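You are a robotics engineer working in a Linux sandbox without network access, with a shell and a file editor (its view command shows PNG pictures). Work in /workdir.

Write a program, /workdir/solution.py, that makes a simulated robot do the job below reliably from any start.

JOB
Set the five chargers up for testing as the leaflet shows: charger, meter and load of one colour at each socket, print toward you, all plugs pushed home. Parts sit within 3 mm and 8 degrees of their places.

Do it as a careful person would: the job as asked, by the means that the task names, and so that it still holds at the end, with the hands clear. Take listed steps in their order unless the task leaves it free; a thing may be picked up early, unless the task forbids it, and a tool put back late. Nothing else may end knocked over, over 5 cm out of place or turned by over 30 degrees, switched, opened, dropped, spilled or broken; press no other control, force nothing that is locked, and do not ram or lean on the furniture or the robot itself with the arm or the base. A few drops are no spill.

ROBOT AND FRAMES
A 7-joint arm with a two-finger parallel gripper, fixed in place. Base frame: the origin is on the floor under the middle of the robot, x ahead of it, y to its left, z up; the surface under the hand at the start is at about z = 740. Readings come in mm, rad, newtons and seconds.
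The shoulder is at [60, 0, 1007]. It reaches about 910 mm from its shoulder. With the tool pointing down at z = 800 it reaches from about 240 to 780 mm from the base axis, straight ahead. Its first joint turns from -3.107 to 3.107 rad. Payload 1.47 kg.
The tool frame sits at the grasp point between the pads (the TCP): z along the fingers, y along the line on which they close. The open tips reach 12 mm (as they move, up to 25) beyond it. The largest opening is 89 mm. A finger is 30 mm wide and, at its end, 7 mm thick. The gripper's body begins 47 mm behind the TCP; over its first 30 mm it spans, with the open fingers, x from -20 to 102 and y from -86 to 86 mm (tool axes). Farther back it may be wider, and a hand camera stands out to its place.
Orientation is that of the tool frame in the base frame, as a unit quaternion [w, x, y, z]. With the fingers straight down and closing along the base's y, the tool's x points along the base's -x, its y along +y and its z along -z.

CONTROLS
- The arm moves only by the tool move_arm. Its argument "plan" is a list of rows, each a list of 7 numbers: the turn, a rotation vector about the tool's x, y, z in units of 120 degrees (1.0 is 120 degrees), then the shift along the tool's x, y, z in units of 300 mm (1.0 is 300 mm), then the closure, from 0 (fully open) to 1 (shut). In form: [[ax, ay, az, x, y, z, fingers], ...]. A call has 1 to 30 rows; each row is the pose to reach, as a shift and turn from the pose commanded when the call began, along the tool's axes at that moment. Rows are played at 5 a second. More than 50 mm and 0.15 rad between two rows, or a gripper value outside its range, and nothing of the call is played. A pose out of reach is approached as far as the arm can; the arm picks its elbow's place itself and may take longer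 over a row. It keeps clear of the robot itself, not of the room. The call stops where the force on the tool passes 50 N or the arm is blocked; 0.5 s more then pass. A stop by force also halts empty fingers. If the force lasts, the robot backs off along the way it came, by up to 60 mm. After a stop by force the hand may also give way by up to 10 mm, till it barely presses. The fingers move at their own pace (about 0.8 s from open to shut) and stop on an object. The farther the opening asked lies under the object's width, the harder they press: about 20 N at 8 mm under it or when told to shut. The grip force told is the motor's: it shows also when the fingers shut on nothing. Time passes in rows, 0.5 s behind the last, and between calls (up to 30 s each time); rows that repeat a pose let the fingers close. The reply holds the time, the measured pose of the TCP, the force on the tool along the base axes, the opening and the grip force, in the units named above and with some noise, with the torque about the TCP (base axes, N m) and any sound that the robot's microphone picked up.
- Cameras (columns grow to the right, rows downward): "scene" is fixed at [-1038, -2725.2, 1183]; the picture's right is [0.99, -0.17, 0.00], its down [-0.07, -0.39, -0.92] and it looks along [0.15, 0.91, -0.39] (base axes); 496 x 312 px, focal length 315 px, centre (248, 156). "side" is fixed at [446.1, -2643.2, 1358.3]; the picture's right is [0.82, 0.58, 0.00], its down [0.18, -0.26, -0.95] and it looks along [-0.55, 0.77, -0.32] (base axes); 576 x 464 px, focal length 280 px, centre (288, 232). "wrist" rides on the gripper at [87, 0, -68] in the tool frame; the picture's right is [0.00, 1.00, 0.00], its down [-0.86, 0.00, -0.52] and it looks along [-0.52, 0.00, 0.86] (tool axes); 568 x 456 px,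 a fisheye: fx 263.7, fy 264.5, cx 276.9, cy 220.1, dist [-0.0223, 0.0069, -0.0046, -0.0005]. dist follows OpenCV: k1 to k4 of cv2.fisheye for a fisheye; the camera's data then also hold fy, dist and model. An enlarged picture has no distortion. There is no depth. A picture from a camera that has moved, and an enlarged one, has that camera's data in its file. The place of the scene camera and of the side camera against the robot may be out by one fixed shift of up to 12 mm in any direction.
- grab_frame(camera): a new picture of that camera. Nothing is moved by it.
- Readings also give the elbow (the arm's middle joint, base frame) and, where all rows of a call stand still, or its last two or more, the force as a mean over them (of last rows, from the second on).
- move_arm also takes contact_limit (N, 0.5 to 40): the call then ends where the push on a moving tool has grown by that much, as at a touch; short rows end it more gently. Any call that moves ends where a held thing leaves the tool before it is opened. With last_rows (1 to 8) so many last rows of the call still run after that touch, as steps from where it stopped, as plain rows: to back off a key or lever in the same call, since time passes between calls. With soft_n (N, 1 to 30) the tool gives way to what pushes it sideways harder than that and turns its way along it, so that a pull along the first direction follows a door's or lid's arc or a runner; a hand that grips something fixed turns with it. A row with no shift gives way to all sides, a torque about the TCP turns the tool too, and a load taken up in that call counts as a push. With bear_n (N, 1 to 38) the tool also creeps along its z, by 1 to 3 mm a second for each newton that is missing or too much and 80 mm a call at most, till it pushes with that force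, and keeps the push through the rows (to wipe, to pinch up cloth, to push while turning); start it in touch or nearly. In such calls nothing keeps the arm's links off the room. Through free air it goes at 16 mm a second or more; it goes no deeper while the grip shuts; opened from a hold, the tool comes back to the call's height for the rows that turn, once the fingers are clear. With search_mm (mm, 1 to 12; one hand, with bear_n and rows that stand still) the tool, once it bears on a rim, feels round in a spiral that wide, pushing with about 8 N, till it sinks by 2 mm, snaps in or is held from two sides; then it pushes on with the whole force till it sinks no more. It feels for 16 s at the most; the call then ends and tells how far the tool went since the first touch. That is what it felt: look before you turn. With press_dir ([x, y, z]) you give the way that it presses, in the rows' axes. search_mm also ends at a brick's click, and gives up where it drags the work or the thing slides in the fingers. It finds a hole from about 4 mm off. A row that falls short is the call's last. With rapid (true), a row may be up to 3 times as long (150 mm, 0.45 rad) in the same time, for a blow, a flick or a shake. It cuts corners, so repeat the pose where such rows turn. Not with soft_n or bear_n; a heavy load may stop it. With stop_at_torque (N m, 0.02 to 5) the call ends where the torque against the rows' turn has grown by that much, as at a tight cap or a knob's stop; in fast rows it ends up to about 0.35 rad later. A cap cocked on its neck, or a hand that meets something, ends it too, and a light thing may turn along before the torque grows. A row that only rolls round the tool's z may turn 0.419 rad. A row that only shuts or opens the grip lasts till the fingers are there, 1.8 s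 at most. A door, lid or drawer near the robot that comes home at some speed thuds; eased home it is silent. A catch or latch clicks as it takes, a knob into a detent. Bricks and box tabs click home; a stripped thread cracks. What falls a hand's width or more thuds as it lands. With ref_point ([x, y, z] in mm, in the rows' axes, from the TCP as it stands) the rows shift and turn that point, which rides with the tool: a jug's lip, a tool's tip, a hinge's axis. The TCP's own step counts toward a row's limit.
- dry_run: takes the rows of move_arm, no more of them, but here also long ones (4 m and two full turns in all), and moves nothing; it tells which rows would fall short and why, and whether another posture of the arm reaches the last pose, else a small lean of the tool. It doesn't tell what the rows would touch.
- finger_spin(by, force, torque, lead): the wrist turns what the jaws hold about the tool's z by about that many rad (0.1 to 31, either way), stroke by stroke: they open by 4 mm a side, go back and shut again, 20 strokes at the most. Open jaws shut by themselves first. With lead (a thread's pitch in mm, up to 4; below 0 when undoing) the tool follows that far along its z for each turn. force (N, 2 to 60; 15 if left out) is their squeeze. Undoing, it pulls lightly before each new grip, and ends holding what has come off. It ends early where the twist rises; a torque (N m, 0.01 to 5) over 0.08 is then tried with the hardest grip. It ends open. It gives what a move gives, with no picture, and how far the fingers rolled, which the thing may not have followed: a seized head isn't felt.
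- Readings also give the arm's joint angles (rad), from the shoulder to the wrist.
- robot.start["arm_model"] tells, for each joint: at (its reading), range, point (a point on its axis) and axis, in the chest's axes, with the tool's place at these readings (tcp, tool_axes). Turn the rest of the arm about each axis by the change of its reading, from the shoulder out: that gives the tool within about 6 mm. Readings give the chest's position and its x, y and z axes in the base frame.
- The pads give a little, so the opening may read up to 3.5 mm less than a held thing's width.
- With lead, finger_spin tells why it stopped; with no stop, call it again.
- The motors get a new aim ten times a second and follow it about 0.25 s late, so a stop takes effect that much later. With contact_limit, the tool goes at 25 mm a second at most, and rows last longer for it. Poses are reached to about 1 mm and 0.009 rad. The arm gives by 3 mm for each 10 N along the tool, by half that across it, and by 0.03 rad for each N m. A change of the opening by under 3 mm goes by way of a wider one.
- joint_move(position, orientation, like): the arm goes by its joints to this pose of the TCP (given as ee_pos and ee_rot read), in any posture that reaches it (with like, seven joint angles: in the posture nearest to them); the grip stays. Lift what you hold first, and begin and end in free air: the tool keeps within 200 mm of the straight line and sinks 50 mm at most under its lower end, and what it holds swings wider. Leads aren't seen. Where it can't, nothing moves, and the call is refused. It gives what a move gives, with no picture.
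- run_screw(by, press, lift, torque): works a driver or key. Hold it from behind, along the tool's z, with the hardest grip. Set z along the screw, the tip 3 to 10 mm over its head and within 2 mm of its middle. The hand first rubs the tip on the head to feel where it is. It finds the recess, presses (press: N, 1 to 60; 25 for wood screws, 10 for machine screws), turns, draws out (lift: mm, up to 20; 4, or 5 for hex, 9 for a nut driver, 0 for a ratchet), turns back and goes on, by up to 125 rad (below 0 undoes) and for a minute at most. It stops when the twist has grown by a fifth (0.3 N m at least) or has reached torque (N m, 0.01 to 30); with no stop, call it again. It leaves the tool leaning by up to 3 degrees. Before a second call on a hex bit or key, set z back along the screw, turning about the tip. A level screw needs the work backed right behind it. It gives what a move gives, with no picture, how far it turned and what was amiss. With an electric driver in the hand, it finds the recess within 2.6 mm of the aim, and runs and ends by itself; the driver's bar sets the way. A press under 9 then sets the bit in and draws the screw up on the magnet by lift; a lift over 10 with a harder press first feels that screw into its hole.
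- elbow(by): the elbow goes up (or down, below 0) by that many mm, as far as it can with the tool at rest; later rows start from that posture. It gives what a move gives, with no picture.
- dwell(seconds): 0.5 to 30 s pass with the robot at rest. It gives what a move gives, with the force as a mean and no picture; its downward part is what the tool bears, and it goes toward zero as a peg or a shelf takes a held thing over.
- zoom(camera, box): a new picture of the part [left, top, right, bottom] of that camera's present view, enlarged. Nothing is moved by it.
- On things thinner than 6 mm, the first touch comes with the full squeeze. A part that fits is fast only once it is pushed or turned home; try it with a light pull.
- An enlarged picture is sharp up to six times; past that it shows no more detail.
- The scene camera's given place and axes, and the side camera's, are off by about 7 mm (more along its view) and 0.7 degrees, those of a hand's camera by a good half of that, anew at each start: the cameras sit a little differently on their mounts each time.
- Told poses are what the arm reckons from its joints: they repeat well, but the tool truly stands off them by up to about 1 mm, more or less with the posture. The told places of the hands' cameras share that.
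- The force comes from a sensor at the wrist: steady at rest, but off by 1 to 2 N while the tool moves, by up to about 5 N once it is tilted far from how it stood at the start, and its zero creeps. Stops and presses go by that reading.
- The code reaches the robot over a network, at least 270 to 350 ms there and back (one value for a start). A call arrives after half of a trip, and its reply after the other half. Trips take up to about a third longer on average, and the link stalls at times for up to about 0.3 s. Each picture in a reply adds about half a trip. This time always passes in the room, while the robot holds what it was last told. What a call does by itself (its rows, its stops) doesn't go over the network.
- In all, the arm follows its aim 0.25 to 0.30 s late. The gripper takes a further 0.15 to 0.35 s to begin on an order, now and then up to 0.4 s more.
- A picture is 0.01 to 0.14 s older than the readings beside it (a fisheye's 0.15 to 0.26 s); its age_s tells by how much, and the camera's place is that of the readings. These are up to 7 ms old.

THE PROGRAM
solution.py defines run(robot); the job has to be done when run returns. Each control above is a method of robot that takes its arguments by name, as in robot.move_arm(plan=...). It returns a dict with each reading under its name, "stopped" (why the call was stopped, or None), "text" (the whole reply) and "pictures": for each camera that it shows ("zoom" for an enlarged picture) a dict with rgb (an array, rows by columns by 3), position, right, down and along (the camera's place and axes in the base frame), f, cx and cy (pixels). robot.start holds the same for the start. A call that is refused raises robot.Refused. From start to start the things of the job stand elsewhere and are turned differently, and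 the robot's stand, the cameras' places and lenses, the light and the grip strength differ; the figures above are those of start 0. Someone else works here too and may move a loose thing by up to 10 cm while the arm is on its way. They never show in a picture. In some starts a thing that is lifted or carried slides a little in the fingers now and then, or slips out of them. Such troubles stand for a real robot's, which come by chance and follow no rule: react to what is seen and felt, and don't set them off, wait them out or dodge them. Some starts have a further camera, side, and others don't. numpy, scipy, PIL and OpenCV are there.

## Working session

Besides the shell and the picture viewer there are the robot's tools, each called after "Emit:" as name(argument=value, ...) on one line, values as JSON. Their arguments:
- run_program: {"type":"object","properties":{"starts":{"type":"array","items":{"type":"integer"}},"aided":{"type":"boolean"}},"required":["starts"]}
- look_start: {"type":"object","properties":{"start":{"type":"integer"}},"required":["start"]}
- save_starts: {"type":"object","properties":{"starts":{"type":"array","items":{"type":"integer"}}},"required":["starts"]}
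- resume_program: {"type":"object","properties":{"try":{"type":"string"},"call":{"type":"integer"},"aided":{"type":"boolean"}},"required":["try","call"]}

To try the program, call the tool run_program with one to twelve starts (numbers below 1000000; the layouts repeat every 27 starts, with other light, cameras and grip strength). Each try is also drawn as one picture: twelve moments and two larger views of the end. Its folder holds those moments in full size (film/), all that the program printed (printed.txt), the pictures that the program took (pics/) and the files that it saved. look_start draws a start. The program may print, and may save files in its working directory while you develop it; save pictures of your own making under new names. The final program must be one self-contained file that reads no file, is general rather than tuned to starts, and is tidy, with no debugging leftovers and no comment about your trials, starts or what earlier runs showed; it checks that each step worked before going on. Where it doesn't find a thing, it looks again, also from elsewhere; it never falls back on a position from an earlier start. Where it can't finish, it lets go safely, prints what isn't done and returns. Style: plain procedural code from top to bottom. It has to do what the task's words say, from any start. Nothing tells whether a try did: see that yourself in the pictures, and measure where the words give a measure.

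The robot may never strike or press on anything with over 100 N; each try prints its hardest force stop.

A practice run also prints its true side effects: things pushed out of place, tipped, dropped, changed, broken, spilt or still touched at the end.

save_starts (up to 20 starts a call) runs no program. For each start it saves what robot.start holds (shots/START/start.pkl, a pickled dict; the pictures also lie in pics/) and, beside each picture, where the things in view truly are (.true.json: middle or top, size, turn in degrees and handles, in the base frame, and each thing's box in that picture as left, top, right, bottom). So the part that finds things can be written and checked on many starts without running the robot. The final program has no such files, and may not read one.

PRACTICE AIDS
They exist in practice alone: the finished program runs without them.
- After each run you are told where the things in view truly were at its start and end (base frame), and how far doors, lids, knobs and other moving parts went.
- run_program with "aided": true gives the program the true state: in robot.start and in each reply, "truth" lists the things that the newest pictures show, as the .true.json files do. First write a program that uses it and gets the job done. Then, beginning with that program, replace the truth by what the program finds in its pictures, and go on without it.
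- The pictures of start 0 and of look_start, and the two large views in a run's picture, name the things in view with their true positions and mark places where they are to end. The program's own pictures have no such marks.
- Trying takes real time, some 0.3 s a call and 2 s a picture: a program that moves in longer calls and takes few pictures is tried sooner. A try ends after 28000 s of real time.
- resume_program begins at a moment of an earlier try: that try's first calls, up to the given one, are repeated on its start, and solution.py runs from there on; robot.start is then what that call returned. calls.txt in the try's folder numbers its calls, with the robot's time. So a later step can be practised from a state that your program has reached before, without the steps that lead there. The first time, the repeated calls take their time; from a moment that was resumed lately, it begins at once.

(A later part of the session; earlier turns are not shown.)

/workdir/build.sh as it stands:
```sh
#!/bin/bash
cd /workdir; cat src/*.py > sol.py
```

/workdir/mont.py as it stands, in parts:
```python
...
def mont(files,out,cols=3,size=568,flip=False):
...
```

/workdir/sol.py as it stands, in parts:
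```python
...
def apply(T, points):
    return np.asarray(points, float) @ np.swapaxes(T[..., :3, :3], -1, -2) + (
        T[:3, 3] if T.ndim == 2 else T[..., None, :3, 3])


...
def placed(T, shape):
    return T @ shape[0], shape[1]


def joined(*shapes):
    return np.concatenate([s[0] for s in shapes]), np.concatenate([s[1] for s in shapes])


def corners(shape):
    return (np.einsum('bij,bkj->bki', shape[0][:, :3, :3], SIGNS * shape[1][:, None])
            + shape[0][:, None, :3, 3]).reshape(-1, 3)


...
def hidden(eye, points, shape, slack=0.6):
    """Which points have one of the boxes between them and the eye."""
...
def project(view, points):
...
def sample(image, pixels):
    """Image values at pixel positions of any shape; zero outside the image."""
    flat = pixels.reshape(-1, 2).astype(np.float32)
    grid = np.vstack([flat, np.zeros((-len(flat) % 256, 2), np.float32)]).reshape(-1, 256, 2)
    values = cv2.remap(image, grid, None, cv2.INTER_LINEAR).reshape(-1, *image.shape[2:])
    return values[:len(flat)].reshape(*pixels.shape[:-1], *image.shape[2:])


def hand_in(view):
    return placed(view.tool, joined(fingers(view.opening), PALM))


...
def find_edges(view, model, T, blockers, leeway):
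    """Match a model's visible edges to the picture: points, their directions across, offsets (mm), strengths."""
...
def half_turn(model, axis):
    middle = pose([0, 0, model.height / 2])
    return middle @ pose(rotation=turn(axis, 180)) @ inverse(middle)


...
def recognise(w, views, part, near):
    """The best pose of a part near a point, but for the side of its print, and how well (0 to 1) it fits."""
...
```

```bash
cd /workdir && cat src/e_see.py; cat mont.py truth_list.py; ls runs
```

```text
# ---------------------------------------------------------------- seeing the parts

HUES = {'red': (2, 16, 0.45), 'green': (135, 35, 0.3), 'blue': (210, 22, 0.35), 'yellow': (45, 11, 0.63)}


def ramp(value, low, high):
    return np.clip((value - low) / (high - low), 0, 1)


def colour_maps(w, rgb):
    """For each colour, and for 'dark', how well each pixel fits it, with the board taken as grey."""
    hue, saturation, value = cv2.split(cv2.cvtColor((rgb / w.grey).astype(np.float32), cv2.COLOR_RGB2HSV))
    maps = {name: ramp(-np.abs((hue - middle + 180) % 360 - 180), -spread - 6, -spread)
            * ramp(saturation, least - 0.07, least + 0.07) * ramp(value, 0.15, 0.3)
            for name, (middle, spread, least) in HUES.items()}
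    maps['white'] = ramp(-saturation, -0.33, -0.23) * ramp(value, 1.3, 1.7)
    maps['dark'] = ramp(-value, -0.8, -0.55)
    return maps


def covered(view, shape, grow=0):
    """The pixels on which a set of boxes shows."""
    mask = np.zeros(view.rgb.shape[:2], np.uint8)
    edges = np.array([(a, b) for a in range(8) for b in range(a) if np.abs(SIGNS[a] - SIGNS[b]).sum() == 2])
    for points in corners(shape).reshape(-1, 8, 3):
        ends = points[edges]
        points = (ends[:, :1] + np.linspace(0, 1, 9)[:, None] * (ends[:, 1:] - ends[:, :1])).reshape(-1, 3)
        points = points[(points - view.camera[:3, 3]) @ view.camera[:3, 2] > 15]
        if len(points) > 2:
            hull = cv2.convexHull(np.clip(project(view, points), -9000, 9000).astype(np.int32))
            cv2.fillConvexPoly(mask, hull, 1)
    return cv2.dilate(mask, np.ones((2 * grow + 1, 2 * grow + 1), np.uint8)) > 0


def evidence(w, view, part, near):
    """Small maps that tell how much each pixel speaks for a surface: lit or shaded paint or metal, or a screen."""
    scale = np.linalg.norm(near - view.camera[:3, 3]) / view.f[0] / 0.8
    small = SimpleNamespace(**vars(view))
    small.rgb = cv2.resize(view.rgb, None, fx=scale, fy=scale, interpolation=cv2.INTER_AREA)
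    small.f, small.centre = view.f * scale, (view.centre + 0.5) * scale - 0.5
    maps = colour_maps(w, small.rgb)
    own, shine = [cv2.morphologyEx(maps[name], cv2.MORPH_CLOSE, np.ones((5, 5))) for name in (part.colour, 'white')]
    taken = np.any([covered(small, shape, 1) for shape in [hand_in(view), *loose_shapes(w, part)]], 0)
    others = np.max([maps[name] for name in HUES if name != part.colour], 0)
    doubt = np.where(taken, 0.1, np.where(covered(small, placed(w.fixture, joined(STRIP, BLOCKS))), 0.3, 1))
    doubt, worth = doubt * (1 - 0.7 * others), np.where(taken, 0.25, 1)
    table = ramp(small.rgb[..., 0] / w.grey[0] / (small.rgb[..., 2] / w.grey[2] + 1e-3), 1.45, 1.7) * (1 - own)
    lit = worth * own - 0.8 * doubt * (1 - own)
    shaded = worth * own - doubt * (1 - own) * (0.1 + 0.5 * table) if part.colour == 'white' else lit
    metal = worth * np.maximum(shine, 0.3 * own) - doubt * (1 - np.maximum(shine, own)) * 0.08
    screen = 0.4 * worth * maps['dark'] - 0.5 * doubt * (1 - maps['dark'])
    layers = np.stack([shaded, lit, metal, metal, screen, screen]).astype(np.float32)
    small.layers = np.stack([cv2.GaussianBlur(layer, (0, 0), 1.6) for layer in layers])
    small.layers[:, [0, -1]] = small.layers[:, :, [0, -1]] = 0
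    return small


def area_score(maps, model, poses):
    """How much area (square mm, a view) of fitting colour each pose of a model covers, less what doesn't fit."""
    points = np.c_[model.patches[:, :3], np.ones(len(model.patches))].T.astype(np.float32)
    areas = model.patches[:, 3:6].T.astype(np.float32)
    upward = poses[:, 2, :3].astype(np.float32) @ unit(areas.T).T > 0.6
    layer, total = 2 * model.patches[:, 6].astype(np.int32) + upward, 0
    for view in maps:
        local = (inverse(view.camera) @ poses)[:, :3].astype(np.float32)
        x, y, z = np.swapaxes(local @ points, 0, 1)
        height, width = view.layers.shape[1:]
        column = np.clip(x / z * np.float32(view.f[0]) + np.float32(view.centre[0] + 0.5), 0, width - 1)
        row = np.clip(y / z * np.float32(view.f[1]) + np.float32(view.centre[1] + 0.5), 0, height - 1)
        seen = np.maximum(-(unit(local[:, None, :, 3]) @ local[:, :, :3])[:, 0] @ areas, 0)
        total = total + dot(seen, view.layers[layer, row.astype(np.int32), column.astype(np.int32)])
    return total / len(maps)


def climb(w, maps, model, poses, rounds, freedom=None):
    """Improve poses by random trials, each by itself, keeping the better ones; rounds are (keep, mm, rad)."""
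    middle = pose([0, 0, model.height / 2])
    scores = area_score(maps, model, poses)
    for keep, reach, twist in rounds:
        best = np.argsort(-scores)[:keep]
        poses, scores = poses[best], scores[best]
        for _ in range(4):
            steps = w.dice.normal(size=(len(poses), 10, 6)) * np.repeat([reach, twist], 3)
            steps *= w.dice.uniform(0.2, 1, steps.shape[:2] + (1,)) * (1 if freedom is None else freedom)
            trials = poses[:, None] @ middle @ nudge(steps.reshape(-1, 6)).reshape(-1, 10, 4, 4) @ inverse(middle)
            tried = area_score(maps, model, trials.reshape(-1, 4, 4)).reshape(-1, 10)
            rows, pick = np.arange(len(poses)), tried.argmax(1)
            better = tried[rows, pick] > scores
            poses[better], scores[better] = trials[rows, pick][better], tried[rows, pick][better]
    return poses[np.argsort(-scores)]


def find_edges(view, model, T, blockers, leeway):
    """Match a model's visible edges to the picture: points, their directions across, offsets (mm), strengths."""
    if not hasattr(view, 'tones'):
        view.tones = cv2.GaussianBlur(np.log(view.rgb + 20), (0, 0), 1.0)
    eye, lines = apply(inverse(T), view.camera[:3, 3]), model.lines
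    ray = unit(lines[:, :3] - eye)
    across = np.cross(lines[:, 3:6], ray)
    front = np.stack([dot(ray, lines[:, 6:9]), dot(ray, lines[:, 9:12])]) < -0.02
    keep = (front.any(0) | (lines[:, 13] != 0)) & (np.linalg.norm(across, axis=1) > 0.3)
    across, outward = unit(across), lines[:, 6:9] + lines[:, 9:12]
    side = np.where(lines[:, 13] != 0, lines[:, 13], np.sign(dot(across, outward)) * ~front.all(0))
    points = lines[:, :3] + (side * lines[:, 12])[:, None] * across
    keep &= ~hidden(eye, points + (lines[:, 13] == 0)[:, None] * outward * (lines[:, 12:13] + 0.05), model.opaque, 0.3)
    points, along, across = apply(T, points[keep]), lines[keep, 3:6] @ T[:3, :3].T, across[keep] @ T[:3, :3].T
    pixels = project(view, points)
    keep = ((pixels > 12) & (pixels < len(view.rgb) - 12)).all(1) & ~hidden(view.camera[:3, 3], points, blockers)
    points, along, across, pixels = points[keep], along[keep], across[keep], pixels[keep]
    if not len(points):
        return points, across, np.zeros(0), np.zeros(0)
    grain = 0.15
    offsets = grain * np.arange(-int(leeway / grain) - 2, int(leeway / grain) + 3)
    grid = (pixels[:, None, None] + offsets[:, None, None] * (project(view, points + across) - pixels)[:, None, None]
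            + np.linspace(-1, 1, 5)[:, None] * (project(view, points + along) - pixels)[:, None, None])
    profile = sample(view.tones, np.clip(grid, 0, len(view.rgb) - 1)).mean(2)
    slope = np.linalg.norm(profile[:, 2:] - profile[:, :-2], axis=2) / (2 * grain)
    before, here, after = slope[:, :-2], slope[:, 1:-1], slope[:, 2:]
    strength = np.where((here >= before) & (here > after), ramp(here, 0.08, 0.35), 0)
    pick = (strength * np.sqrt(here) * np.exp(-(offsets[2:-2] / leeway) ** 2 * 1.5)).argmax(1)
    at = np.arange(len(points)), pick
    bend = np.minimum(before[at] - 2 * here[at] + after[at], -1e-6)
    fine = np.clip(0.5 * (before[at] - after[at]) / bend, -0.5, 0.5)
    return points, across, offsets[2:-2][pick] + grain * fine, strength[at]


def fit_edges(views, model, T, room, leeways=(2.4, 1.6, 1.0, 0.6), stiffness=np.zeros(6)):
    """Refine a pose on the edges in the views. Returns it, with the number of edge samples found and expected."""
    first, middle = T, pose([0, 0, model.height / 2])
    close = point_gaps(T[:3, 3], room) < 110
    blockers = [joined(hand_in(view), (room[0][close], room[1][close])) for view in views]
    for leeway in leeways:
        found = [find_edges(view, model, T, shape, leeway) for view, shape in zip(views, blockers)]
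        points, across, offsets, strength = map(np.concatenate, zip(*found))
        points, across = apply(inverse(T @ middle), points), across @ T[:3, :3]
        J = np.hstack([across, np.cross(points, across) / 20])
        drift = inverse(first @ middle) @ T @ middle
        drift, step = np.r_[drift[:3, 3], 20 * rotation_vector(drift[:3, :3])], np.zeros(6)
        for spread in (leeway, leeway / 2, leeway / 3, leeway / 4):
            weights = strength / (1 + ((offsets - J @ step) / spread) ** 2) ** 2
            step = np.linalg.solve((J.T * weights) @ J + np.diag(stiffness + 0.05),
                                   (J.T * weights) @ offsets - stiffness * drift)
        T = T @ middle @ nudge([*step[:3], *step[3:] / 20]) @ inverse(middle)
    return T, (strength * ramp(-np.abs(offsets - J @ step), -0.5, -0.2)).sum(), len(offsets)


def half_turn(model, axis):
    middle = pose([0, 0, model.height / 2])
    return middle @ pose(rotation=turn(axis, 180)) @ inverse(middle)


def same_outline(model, A, B, reach=2.5):
    """Whether two poses put the body in the same place, whichever way its print faces."""
    a, b = corners(placed(A, model.body)), corners(placed(B, model.body))
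    return np.linalg.norm(a[:, None] - b, axis=2).min(1).max() < reach


def recognise(w, views, part, near):
    """The best pose of a part near a point, but for the side of its print, and how well (0 to 1) it fits."""
    model, room = KINDS[part.kind], obstacles(w, part)
    maps = [evidence(w, view, part, near) for view in views]
    resting = [turn(Z, heading) @ R for heading in range(0, 360, 15)
               for R in (np.eye(3), turn(X, 90), turn(X, -90), turn(Y, 90))]
    rotations = np.concatenate([np.tile(resting, (25, 1, 1)), Rotation.random(2400, w.dice).as_matrix()])
    centres = near + w.dice.normal(size=(len(rotations), 3)) * 11
    poses = pose(centres - rotations @ [0, 0, model.height / 2], rotations)
    poses = climb(w, maps, model, poses, [(220, 6, 0.2), (130, 3, 0.15), (90, 2, 0.1), (60, 1, 0.05)])
    guesses = [] if part.pose is None else [part.pose]
    for T in poses:
        if len(guesses) < 12 and not any(same_outline(model, T, other, 4) for other in guesses):
            guesses.append(T)

    def judged(T, leeways):
        T, found, expected = fit_edges(views, model, T, room, leeways)
        sunk = max(0, -clearance(T, model.body, room)[0] - 1.5) + max(0, w.table - corners(placed(T, model.solid))[:, 2].min() - 1.5)
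        afloat = max(0, clearance(T, model.solid, room)[0] - 2.5)
        area = area_score(maps, model, T[None])[0]
        score = (found - 0.35 * expected) / len(views) + area / 25 - 3 * min(sunk, 10) - min(afloat, 10)
        return score, T, found / max(expected, 1), area

    ranked = sorted((judged(T, (3.0, 2.0, 1.2, 0.6)) for T in guesses), key=lambda entry: -entry[0])
    flips = [pose()] if part.kind == 'load' else [pose(), half_turn(model, Y)]
    flips += [flip @ half_turn(model, Z) for flip in flips if part.kind == 'meter']
    finals = [judged(entry[1] @ flip, (1.5, 1.0, 0.6)) for entry in ranked[:3] for flip in flips]
    finals.sort(key=lambda entry: -entry[0])
    w.debug = finals
    return finals[0][1:]


def ink(w, view, part, T):
    """How much of the label's place on a part's -y face is inked, or None where the view doesn't show it."""
    model = KINDS[part.kind]
    x0, x1, z0, z1 = model.label
    xs, zs = np.meshgrid(np.arange(x0, x1, 0.4), np.arange(z0, z1, 0.4))
    points = apply(T, np.stack([xs.ravel(), np.full(xs.size, model.solid[1][0, 1] * -1 - 0.1), zs.ravel()], 1))
    eye, pixels = view.camera[:3, 3], project(view, points)
    clear = ~hidden(eye, points, joined(hand_in(view), obstacles(w, part)))
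    clear &= ((pixels > 2) & (pixels < len(view.rgb) - 2)).all(1)
    if clear.mean() < 0.6 or unit(eye - points.mean(0)) @ T[:3, 1] > -0.25:
        return None
    tones = np.log(sample(cv2.GaussianBlur(view.rgb, (0, 0), 0.7), pixels) + 20)
    if part.kind == 'meter':
        rim = apply(T, [[x, -7.1, z] for x in (-6, 0, 6) for z in (42, 46)])
        paint = np.median(np.log(sample(view.rgb, project(view, rim)) + 20).max(1))
        return float(np.mean(tones[clear].max(1) < paint - 0.4))
    ground = ndimage.median_filter(tones.reshape(*xs.shape, 3), (1, 25, 1)).reshape(-1, 3)
    return float(np.mean(np.abs(tones - ground).max(1)[clear] > 0.22))

import cv2,numpy as np,sys
def mont(files,out,cols=3,size=568,flip=False):
    ims=[]
    for f in files:
        im=cv2.imread(f) if isinstance(f,str) else f
        if flip: im=im[::-1,::-1]
        s=size/max(im.shape[:2]); im=cv2.resize(im,None,fx=s,fy=s,interpolation=cv2.INTER_AREA if s<1 else cv2.INTER_CUBIC)
        c=np.zeros((size,size,3),np.uint8); c[:im.shape[0],:im.shape[1]]=im[:size,:size]
        if isinstance(f,str): cv2.putText(c,f.split('/')[-1][:-4],(4,18),0,.55,(0,255,255),1)
        ims.append(c)
    while len(ims)%cols: ims.append(ims[0]*0)
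    cv2.imwrite(out,np.vstack([np.hstack(ims[i:i+cols]) for i in range(0,len(ims),cols)]))
if __name__=='__main__':
    mont(sys.argv[4:],sys.argv[1],int(sys.argv[2]),int(sys.argv[3]))
import json, sys, numpy as np
def load(s):
    th={}
    for c in ('scene','wrist','side'):
        try:
            for t in json.load(open(f'/workdir/shots/{s}/pics/000_{c}.true.json'))['things']: th[t['name']]=t
        except Exception as e: pass
    return th
if __name__=='__main__':
  for s in range(40):
    th=load(s)
    out=[]
    for k,v in th.items():
        if 'charger' in k and 'leaf' not in k or 'load' in k or ('meter' in k and (v['tilt']!=0 or v['foot_top_z'][0]!=752)):
            n=k.split(); out.append(f"{n[0][0]}{n[2][0].upper()}:{v['tilt']}/{int(v['foot_top_z'][0]-740)}-{int(v['foot_top_z'][1]-740)}")
    print(s,' '.join(out))
  print(set(k for s in range(40) for k in load(s)))
  print(set(k for s in range(40) for v in load(s).values() for k in v))
  print([v for v in load(1).values() if 'leaf' in v['name'] or 'board' in v['name']])
002_start1
004_start0
005_start0
007_start0
008_start0
009_start0
010_start5
011_start5
012_start0
012_start22
012_start6
012_start8
```

```bash
cd /workdir && cat > ds.py <<'E'
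import sys; sys.path.insert(0,'/workdir')
import pickle, numpy as np, glob
from sol import *
import sol
def load(run):
    w,sv,close,truth=pickle.load(open(f'/workdir/runs/{run}/d.pkl','rb'))
    for v in sv+sum(close.values(),[])+[s[0] for s in w.sightings]: v.rgb=v.rgb.astype(np.float32)
    return w,sv,close,truth
E
./build.sh; python -c "
from ds import *
from mont import mont
w,sv,close,truth=load('012_start6')
print(truth['red wall charger'] if 'red wall charger' in truth else list(truth))
for n,t in truth.items(): print(n,t)
mont([v.rgb.astype(np.uint8)[...,::-1].copy() for v in sv],'v/a.png',3,568)
"
```

```text
{'name': 'red wall charger', 'centre': [246.0, 598.0, 760.0], 'size': [36.0, 24.0, 65.0], 'yaw': 171.0, 'tilt': 90, 'foot_top_z': [748.0, 772.0]}
white wall charger {'name': 'white wall charger', 'centre': [198.0, 703.0, 782.0], 'size': [36.0, 24.0, 65.0], 'yaw': 158.0, 'tilt': 7, 'foot_top_z': [748.0, 817.0]}
blue wall charger {'name': 'blue wall charger', 'centre': [72.0, 752.0, 752.0], 'size': [36.0, 24.0, 65.0], 'yaw': 163.0, 'tilt': 90, 'foot_top_z': [740.0, 764.0]}
red wall charger {'name': 'red wall charger', 'centre': [246.0, 598.0, 760.0], 'size': [36.0, 24.0, 65.0], 'yaw': 171.0, 'tilt': 90, 'foot_top_z': [748.0, 772.0]}
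green wall charger {'name': 'green wall charger', 'centre': [218.0, 496.0, 760.0], 'size': [36.0, 24.0, 65.0], 'yaw': -17.0, 'tilt': 90, 'foot_top_z': [748.0, 772.0]}
yellow wall charger {'name': 'yellow wall charger', 'centre': [71.0, 630.0, 760.0], 'size': [36.0, 24.0, 65.0], 'yaw': -150.0, 'tilt': 90, 'foot_top_z': [748.0, 772.0]}
white usb meter {'name': 'white usb meter', 'centre': [250.0, 391.0, 782.0], 'size': [24.0, 14.0, 60.0], 'yaw': -45.0, 'tilt': 0, 'foot_top_z': [752.0, 812.0]}
blue usb meter {'name': 'blue usb meter', 'centre': [342.0, 299.0, 782.0], 'size': [24.0, 14.0, 60.0], 'yaw': -45.0, 'tilt': 0, 'foot_top_z': [752.0, 812.0]}
red usb meter {'name': 'red usb meter', 'centre': [387.0, 253.0, 782.0], 'size': [24.0, 14.0, 60.0], 'yaw': -45.0, 'tilt': 0, 'foot_top_z': [752.0, 812.0]}
green usb meter {'name': 'green usb meter', 'centre': [204.0, 437.0, 782.0], 'size': [24.0, 14.0, 60.0], 'yaw': -45.0, 'tilt': 0, 'foot_top_z': [752.0, 812.0]}
yellow usb meter {'name': 'yellow usb meter', 'centre': [296.0, 345.0, 782.0], 'size': [24.0, 14.0, 60.0], 'yaw': -45.0, 'tilt': 0, 'foot_top_z': [752.0, 812.0]}
white test load {'name': 'white test load', 'centre': [513.0, 211.0, 763.0], 'size': [30.0, 14.0, 48.0], 'yaw': 116.0, 'tilt': 65, 'foot_top_z': [744.0, 781.0]}
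blue test load {'name': 'blue test load', 'centre': [635.0, 66.0, 764.0], 'size': [30.0, 14.0, 48.0], 'yaw': -38.0, 'tilt': 0, 'foot_top_z': [740.0, 788.0]}
red test load {'name': 'red test load', 'centre': [692.0, 307.0, 772.0], 'size': [30.0, 14.0, 48.0], 'yaw': 66.0, 'tilt': 0, 'foot_top_z': [748.0, 796.0]}
yellow test load {'name': 'yellow test load', 'centre': [566.0, 260.0, 772.0], 'size': [30.0, 14.0, 48.0], 'yaw': -124.0, 'tilt': 0, 'foot_top_z': [748.0, 796.0]}
black test strip {'name': 'black test strip', 'centre': [402.0, 451.0, 769.0], 'size': [360.0, 84.0, 42.0], 'yaw': -45.0, 'tilt': 0, 'foot_top_z': [748.0, 790.0]}
grey test board {'name': 'grey test board', 'centre': [363.0, 412.0, 754.0], 'size': [800.0, 320.0, 29.0], 'yaw': -45.0, 'tilt': 0, 'foot_top_z': [740.0, 769.0]}
green test load {'name': 'green test load', 'centre': [675.0, 110.0, 764.0], 'size': [30.0, 14.0, 48.0], 'yaw': -59.0, 'tilt': 0, 'foot_top_z': [740.0, 788.0]}
charger test leaflet {'name': 'charger test leaflet', 'centre': [525.0, 699.0, 873.0], 'size': [420.0, 193.0, 265.0], 'yaw': -35.0, 'tilt': 0, 'foot_top_z': [740.0, 1005.0]}
```

View /workdir/v/a.png

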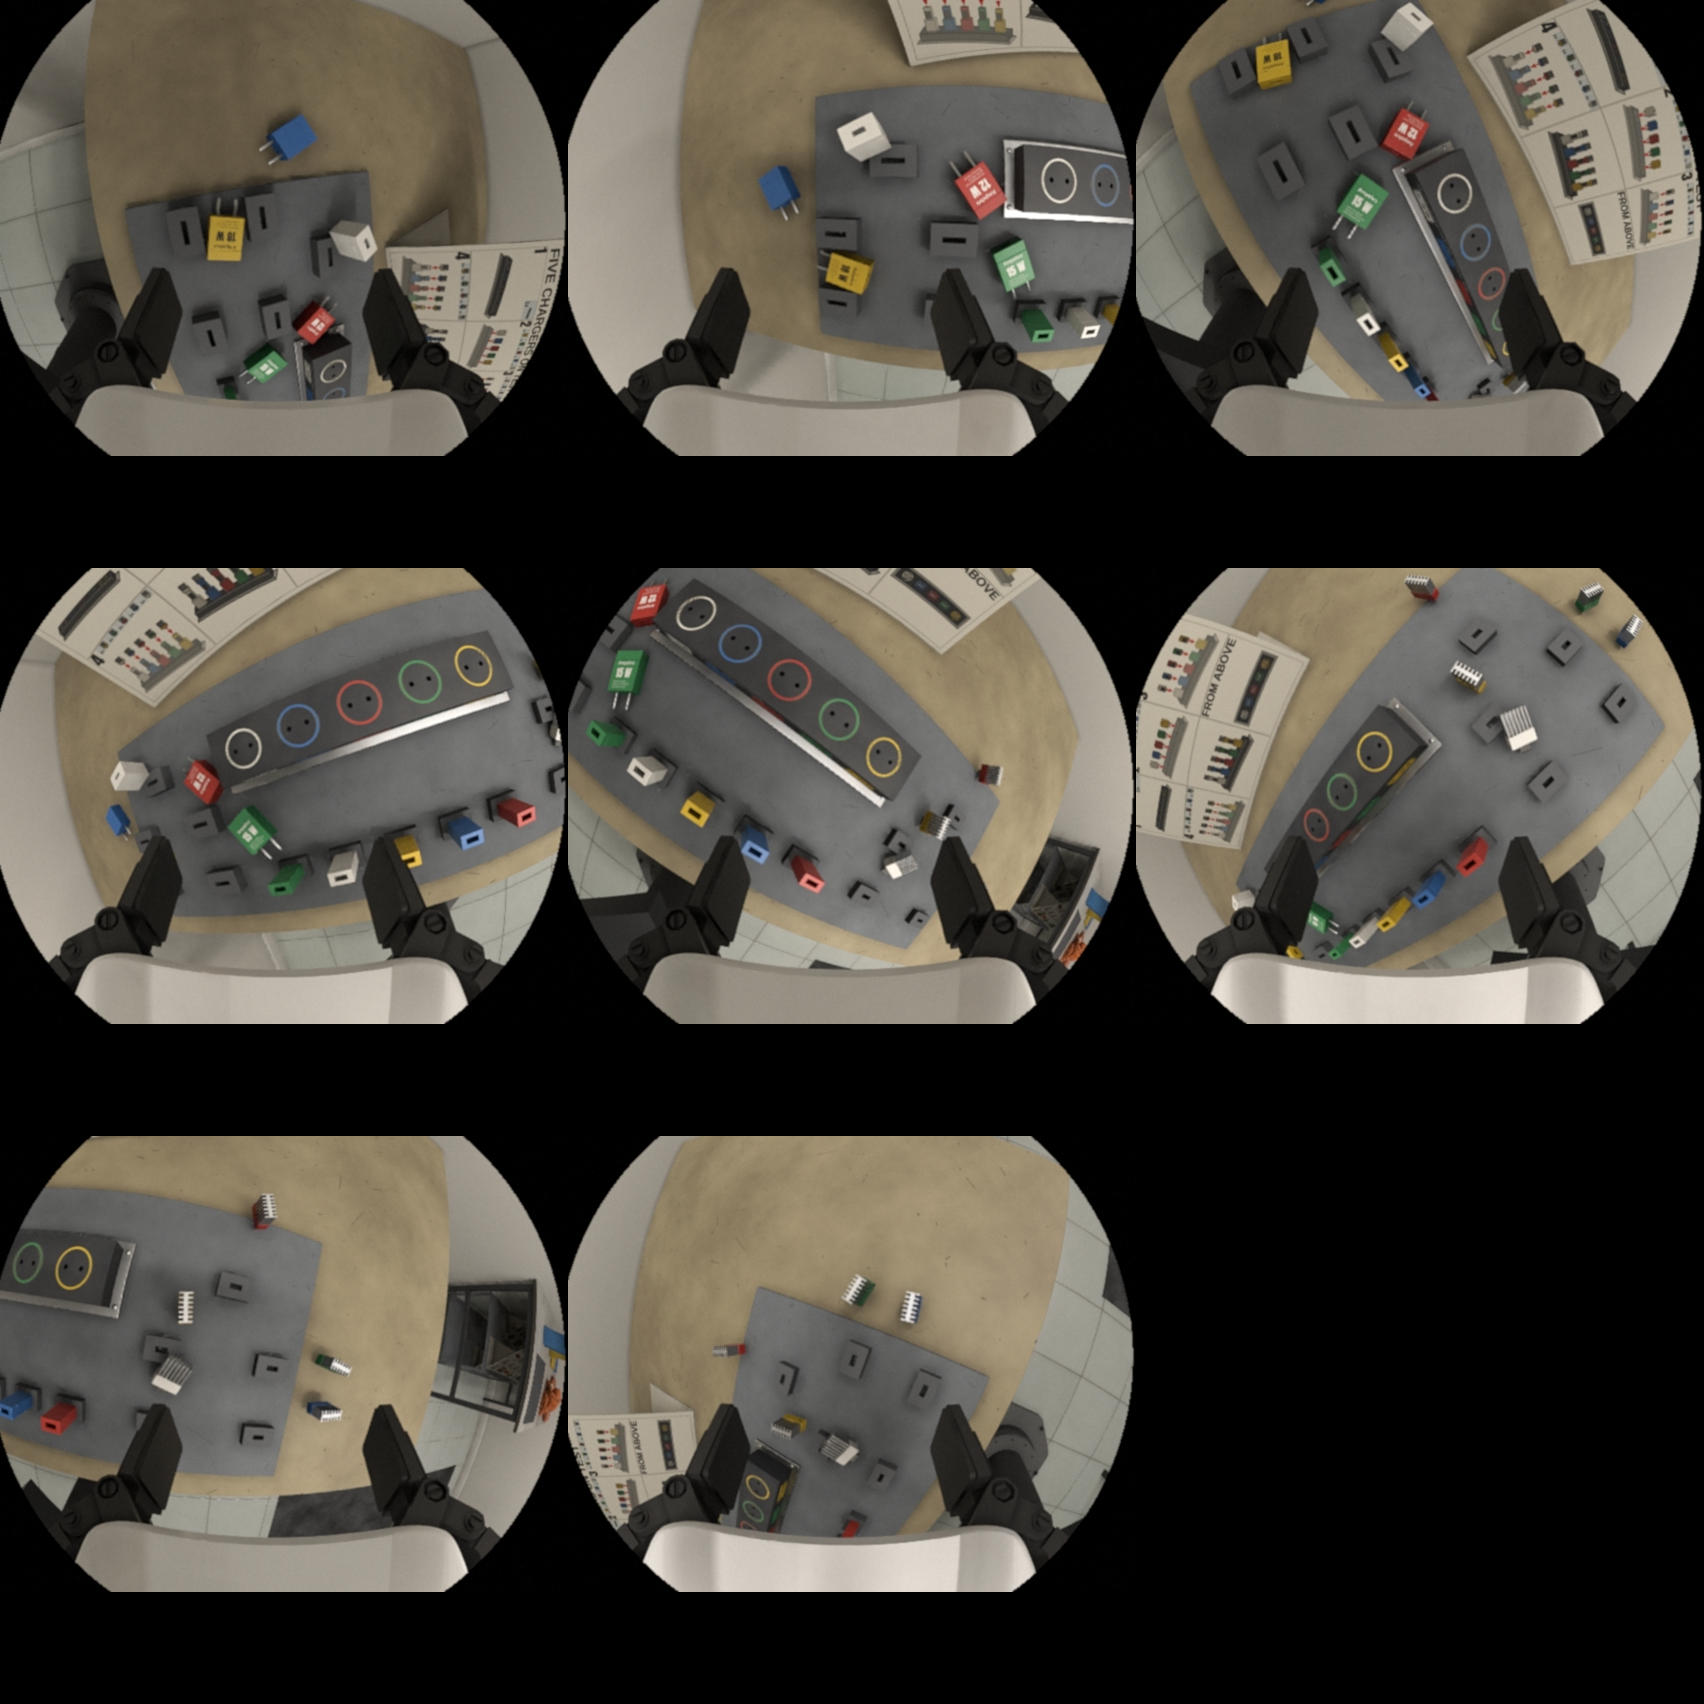

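```bash
cd /workdir && python -c "
from ds import *
from mont import mont
w,sv,close,truth=load('012_start6')
print(list(close))
mont([v.rgb.astype(np.uint8)[...,::-1].copy() for c in close.values() for v in c],'v/a.png',6,300)
"
```

```text
['blue test load', 'green test load', 'red test load', 'yellow test load', 'white test load', 'white usb meter', 'green wall charger', 'red wall charger', 'white wall charger', 'yellow wall charger', 'blue wall charger']
```

View /workdir/v/a.png

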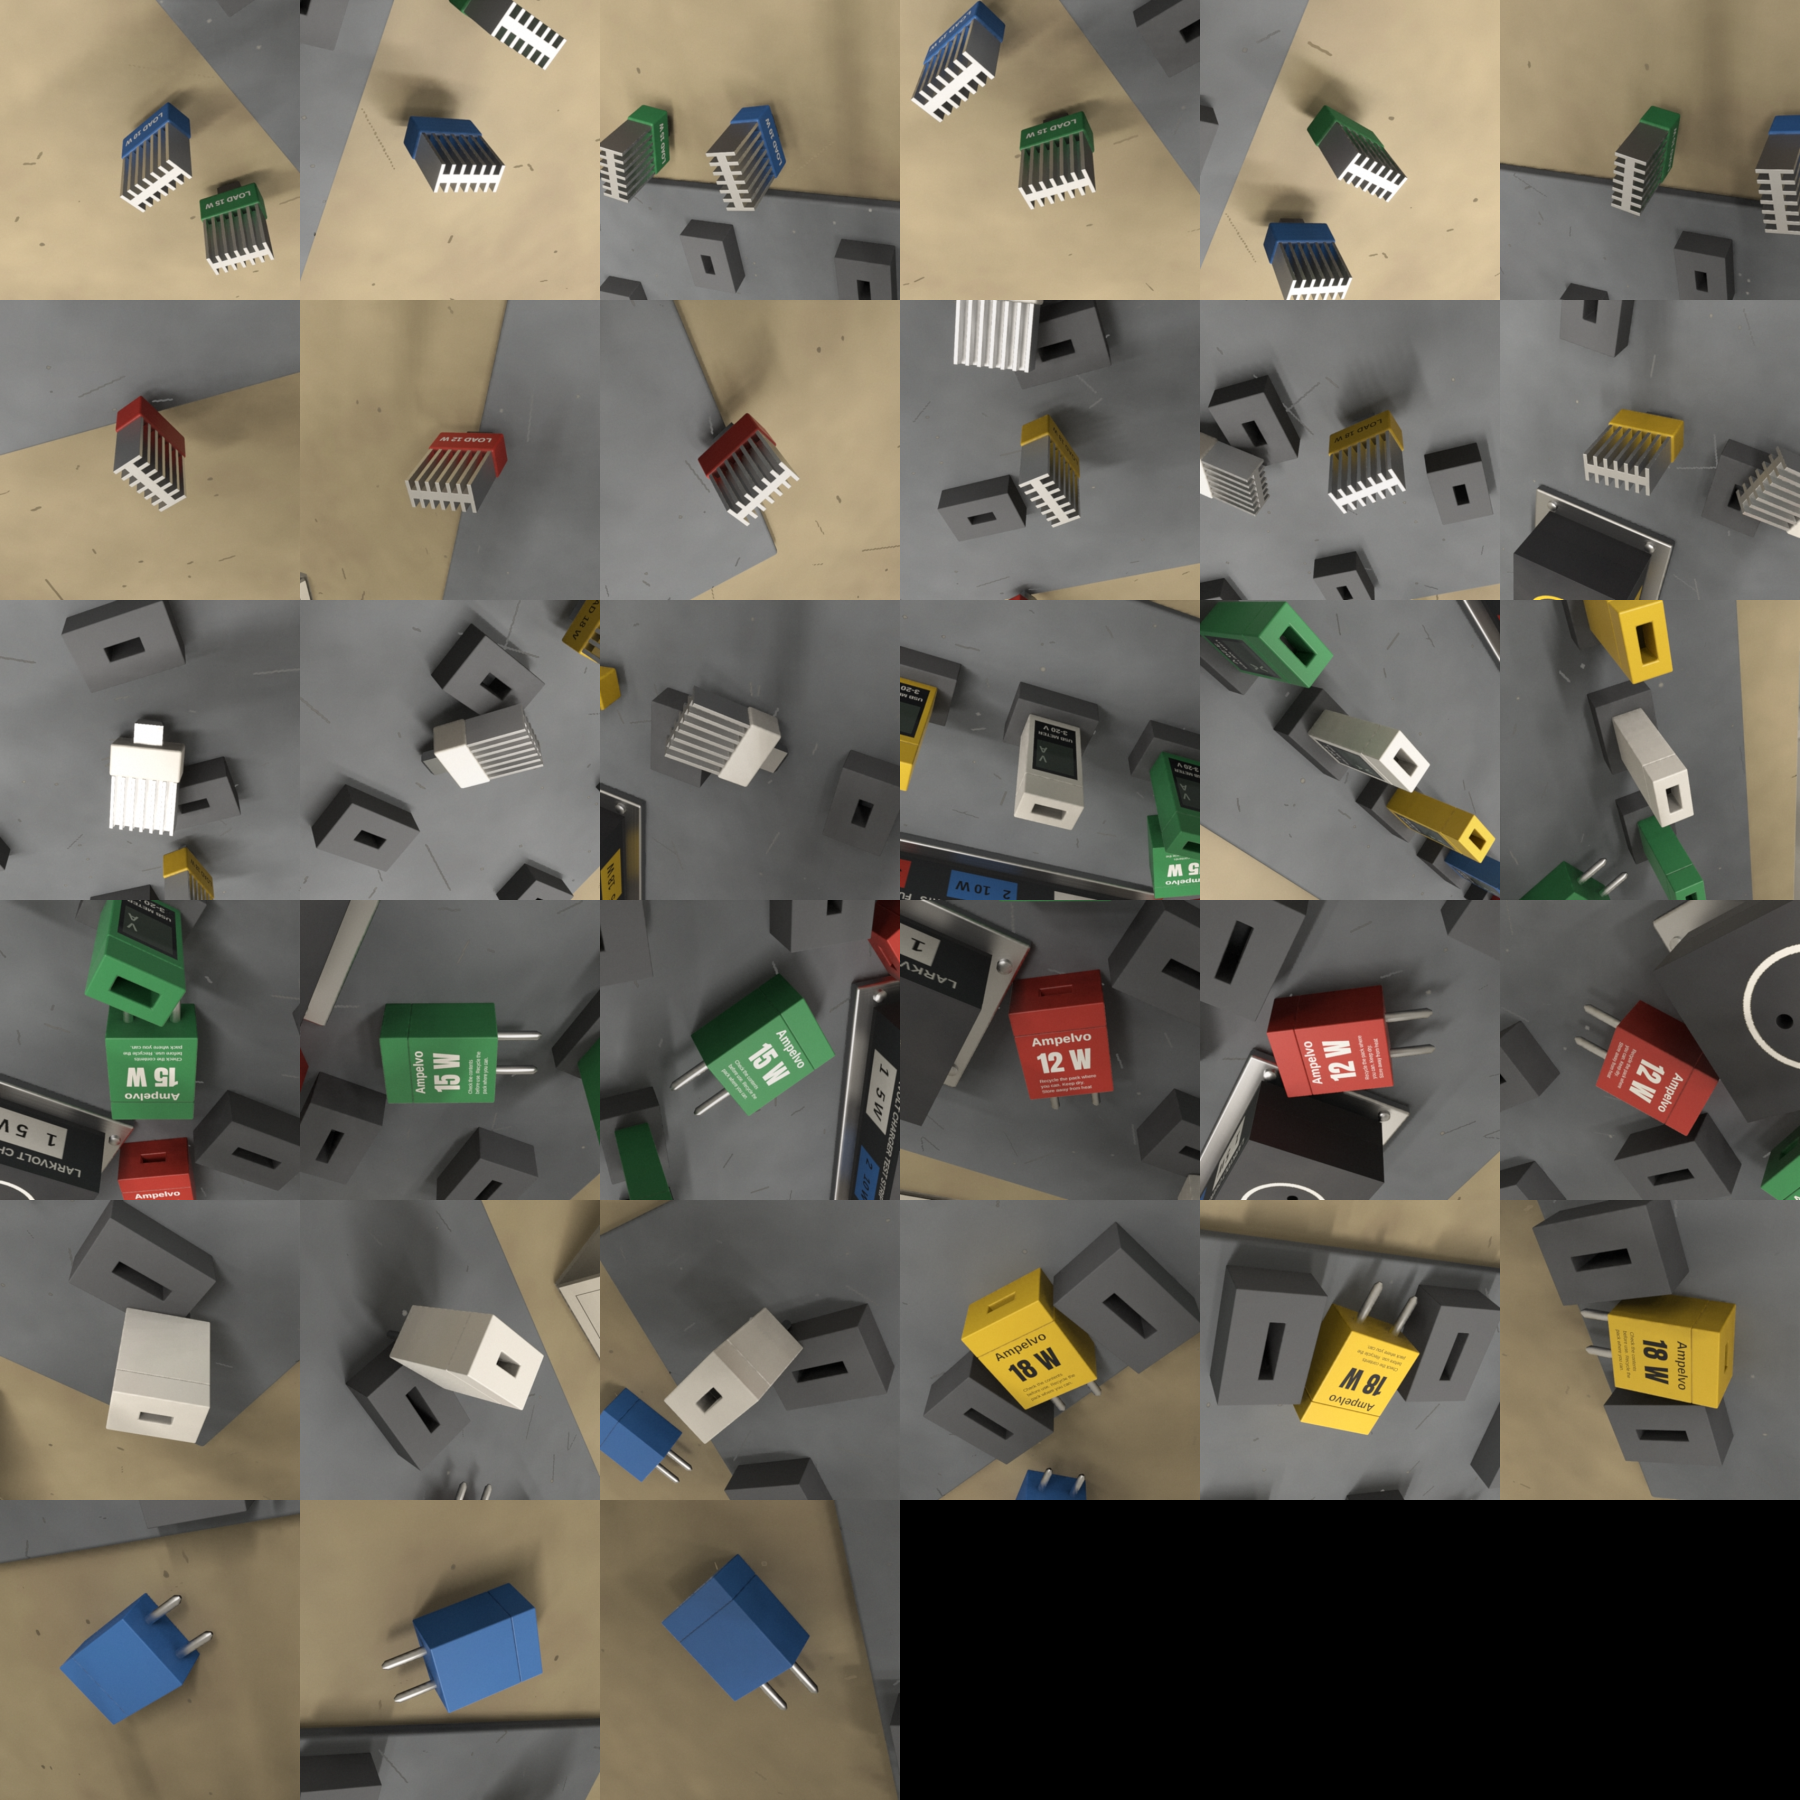

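```bash
cd /workdir && cat >> ds.py <<'E'
NAMES={'wall charger':'charger','usb meter':'meter','test load':'load'}
def kind_of(n):
    for k,v in NAMES.items():
        if n.endswith(k): return v,n.split()[0]
def grey_of(w,views):
    pts=apply(w.fixture,np.array([[x,y,8] for x in np.arange(-200,100,10) for y in np.arange(-380,380,10)]))
    out=[]
    for v in views:
        px=project(v,pts); ok=(np.abs(px-v.centre)<170).all(1)&~hidden(v.camera[:3,3],pts,joined(hand_in(v),placed(w.fixture,joined(STRIP,BLOCKS))))
        out.append(np.median(sample(v.rgb,px[ok]),0))
    return np.array(out)
def draw(view,model,T,im=None,col=(0,255,0),room=None):
    if im is None: im=view.rgb.astype(np.uint8)[...,::-1].copy()
    pts,ac,off,st=find_edges(view,model,T,hand_in(view) if room is None else joined(hand_in(view),room),0.8)
    for p,s,o in zip(project(view,pts),st,off):
        cv2.circle(im,(int(p[0]*16),int(p[1]*16)),24,col if s>0.3 and abs(o)<0.4 else (255,0,255),-1,cv2.LINE_AA,4)
    return im
def err(kind,T,t):
    m=KINDS[kind]; c=corners(placed(T,m.solid)); 
    mid=apply(T,[0,0,(m.height-m.plug)/2])
    return np.round(mid-t['centre'],1), round(np.degrees(np.arccos(T[2,2])),1), t['tilt'], round(np.degrees(np.arctan2(T[1,0],T[0,0])),1), t['yaw']
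E
cat > t5.py <<'E'
from ds import *
from mont import mont
import time
run=sys.argv[1]
w,sv,close,truth=load(run)
g=grey_of(w,sv); print(g.round()); w.grey=np.median(g,0)
ims=[]
for n,views in close.items():
    kind,col=kind_of(n); part=SimpleNamespace(kind=kind,colour=col,pose=None)
    t0=time.time()
    near=np.array(truth[n]['centre'])+w.dice.normal(size=3)*4
    T,q,area=recognise(w,views,part,near)
    inks=[[ink(w,v,part,U) for v in views] for U in (T,T@half_turn(KINDS[kind],Z))]
    print(n,*err(kind,T,truth[n]),'q %.2f area %d'%(q,area),[round(e[0]) for e in w.debug],[[i and round(i,2) for i in k] for k in inks],'%.1fs'%(time.time()-t0))
    ims+=[draw(v,KINDS[kind],T) for v in views]
mont(ims,'v/a.png',6,300)
E
python t5.py 012_start6
```

```text
[[ 84.  84.  81.]
 [ 85.  85.  83.]
 [ 91.  91.  88.]
 [ 88.  88.  85.]
 [114. 113. 112.]
 [ 96.  96.  94.]
 [103. 103. 102.]
 [ 89.  89.  88.]]
blue test load [  9.2   6.8 -13.1] 86.3 0 -47.8 -38.0 q 0.17 area 575 [-12, -16, -19] [[0.35, 0.25, 0.66], [None, None, None]] 0.7s
green test load [ 11.5   4.3 -15.6] 80.7 0 123.1 -59.0 q 0.14 area 476 [-20, -44, -48] [[None, None, None], [0.41, 0.13, 0.05]] 0.7s
red test load [-0.5  0.1  2.8] 5.1 0 66.3 66.0 q 0.47 area 578 [48, 28, 26] [[None, 0.15, None], [0.0, None, 0.0]] 0.6s
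yellow test load [ 0.8 -0.4  0.5] 0.2 0 -124.4 -124.0 q 0.73 area 418 [94, 50, 35] [[0.0, 0.08, None], [None, None, 0.0]] 0.4s
white test load [0.4 0.  0.7] 63.9 65 115.0 116.0 q 0.49 area 875 [63, 43, 30] [[None, None, None], [0.0, 0.0, 0.0]] 0.8s
white usb meter [-0.2  0.2  0.1] 0.1 0 -44.1 -45.0 q 0.72 area 451 [70, 70, 70, 67, 67, 67, 59, 59, 58, 52, 52, 51] [[0.96, None, None], [None, None, None]] 0.8s
green wall charger [0.4 0.  0.1] 89.7 90 -17.4 -17.0 q 0.88 area 1668 [131, 131, 131, 115, 115, 115] [[0.27, 0.26, 0.19], [None, None, None]] 0.8s
red wall charger [0.  0.5 0.2] 89.6 90 170.6 171.0 q 0.87 area 1664 [131, 131, 131, 111, 111, 111] [[0.3, 0.26, 0.26], [None, None, None]] 0.8s
white wall charger [-0.5  0.4  0.6] 7.4 7 -21.4 158.0 q 0.92 area 1317 [121, 121, 121, 109, 109, 109] [[0.0, None, None], [None, None, None]] 0.7s
yellow wall charger [0.  0.3 0.5] 89.8 90 30.1 -150.0 q 0.83 area 1591 [130, 130, 130, 111, 111, 111] [[None, None, None], [0.31, 0.29, 0.31]] 0.8s
blue wall charger [-0.8  0.6  0.3] 90.1 90 162.9 163.0 q 0.80 area 1858 [139, 137, 137, 115, 114, 114] [[None, None, None], [0.0, 0.0, 0.0]] 0.8s
```

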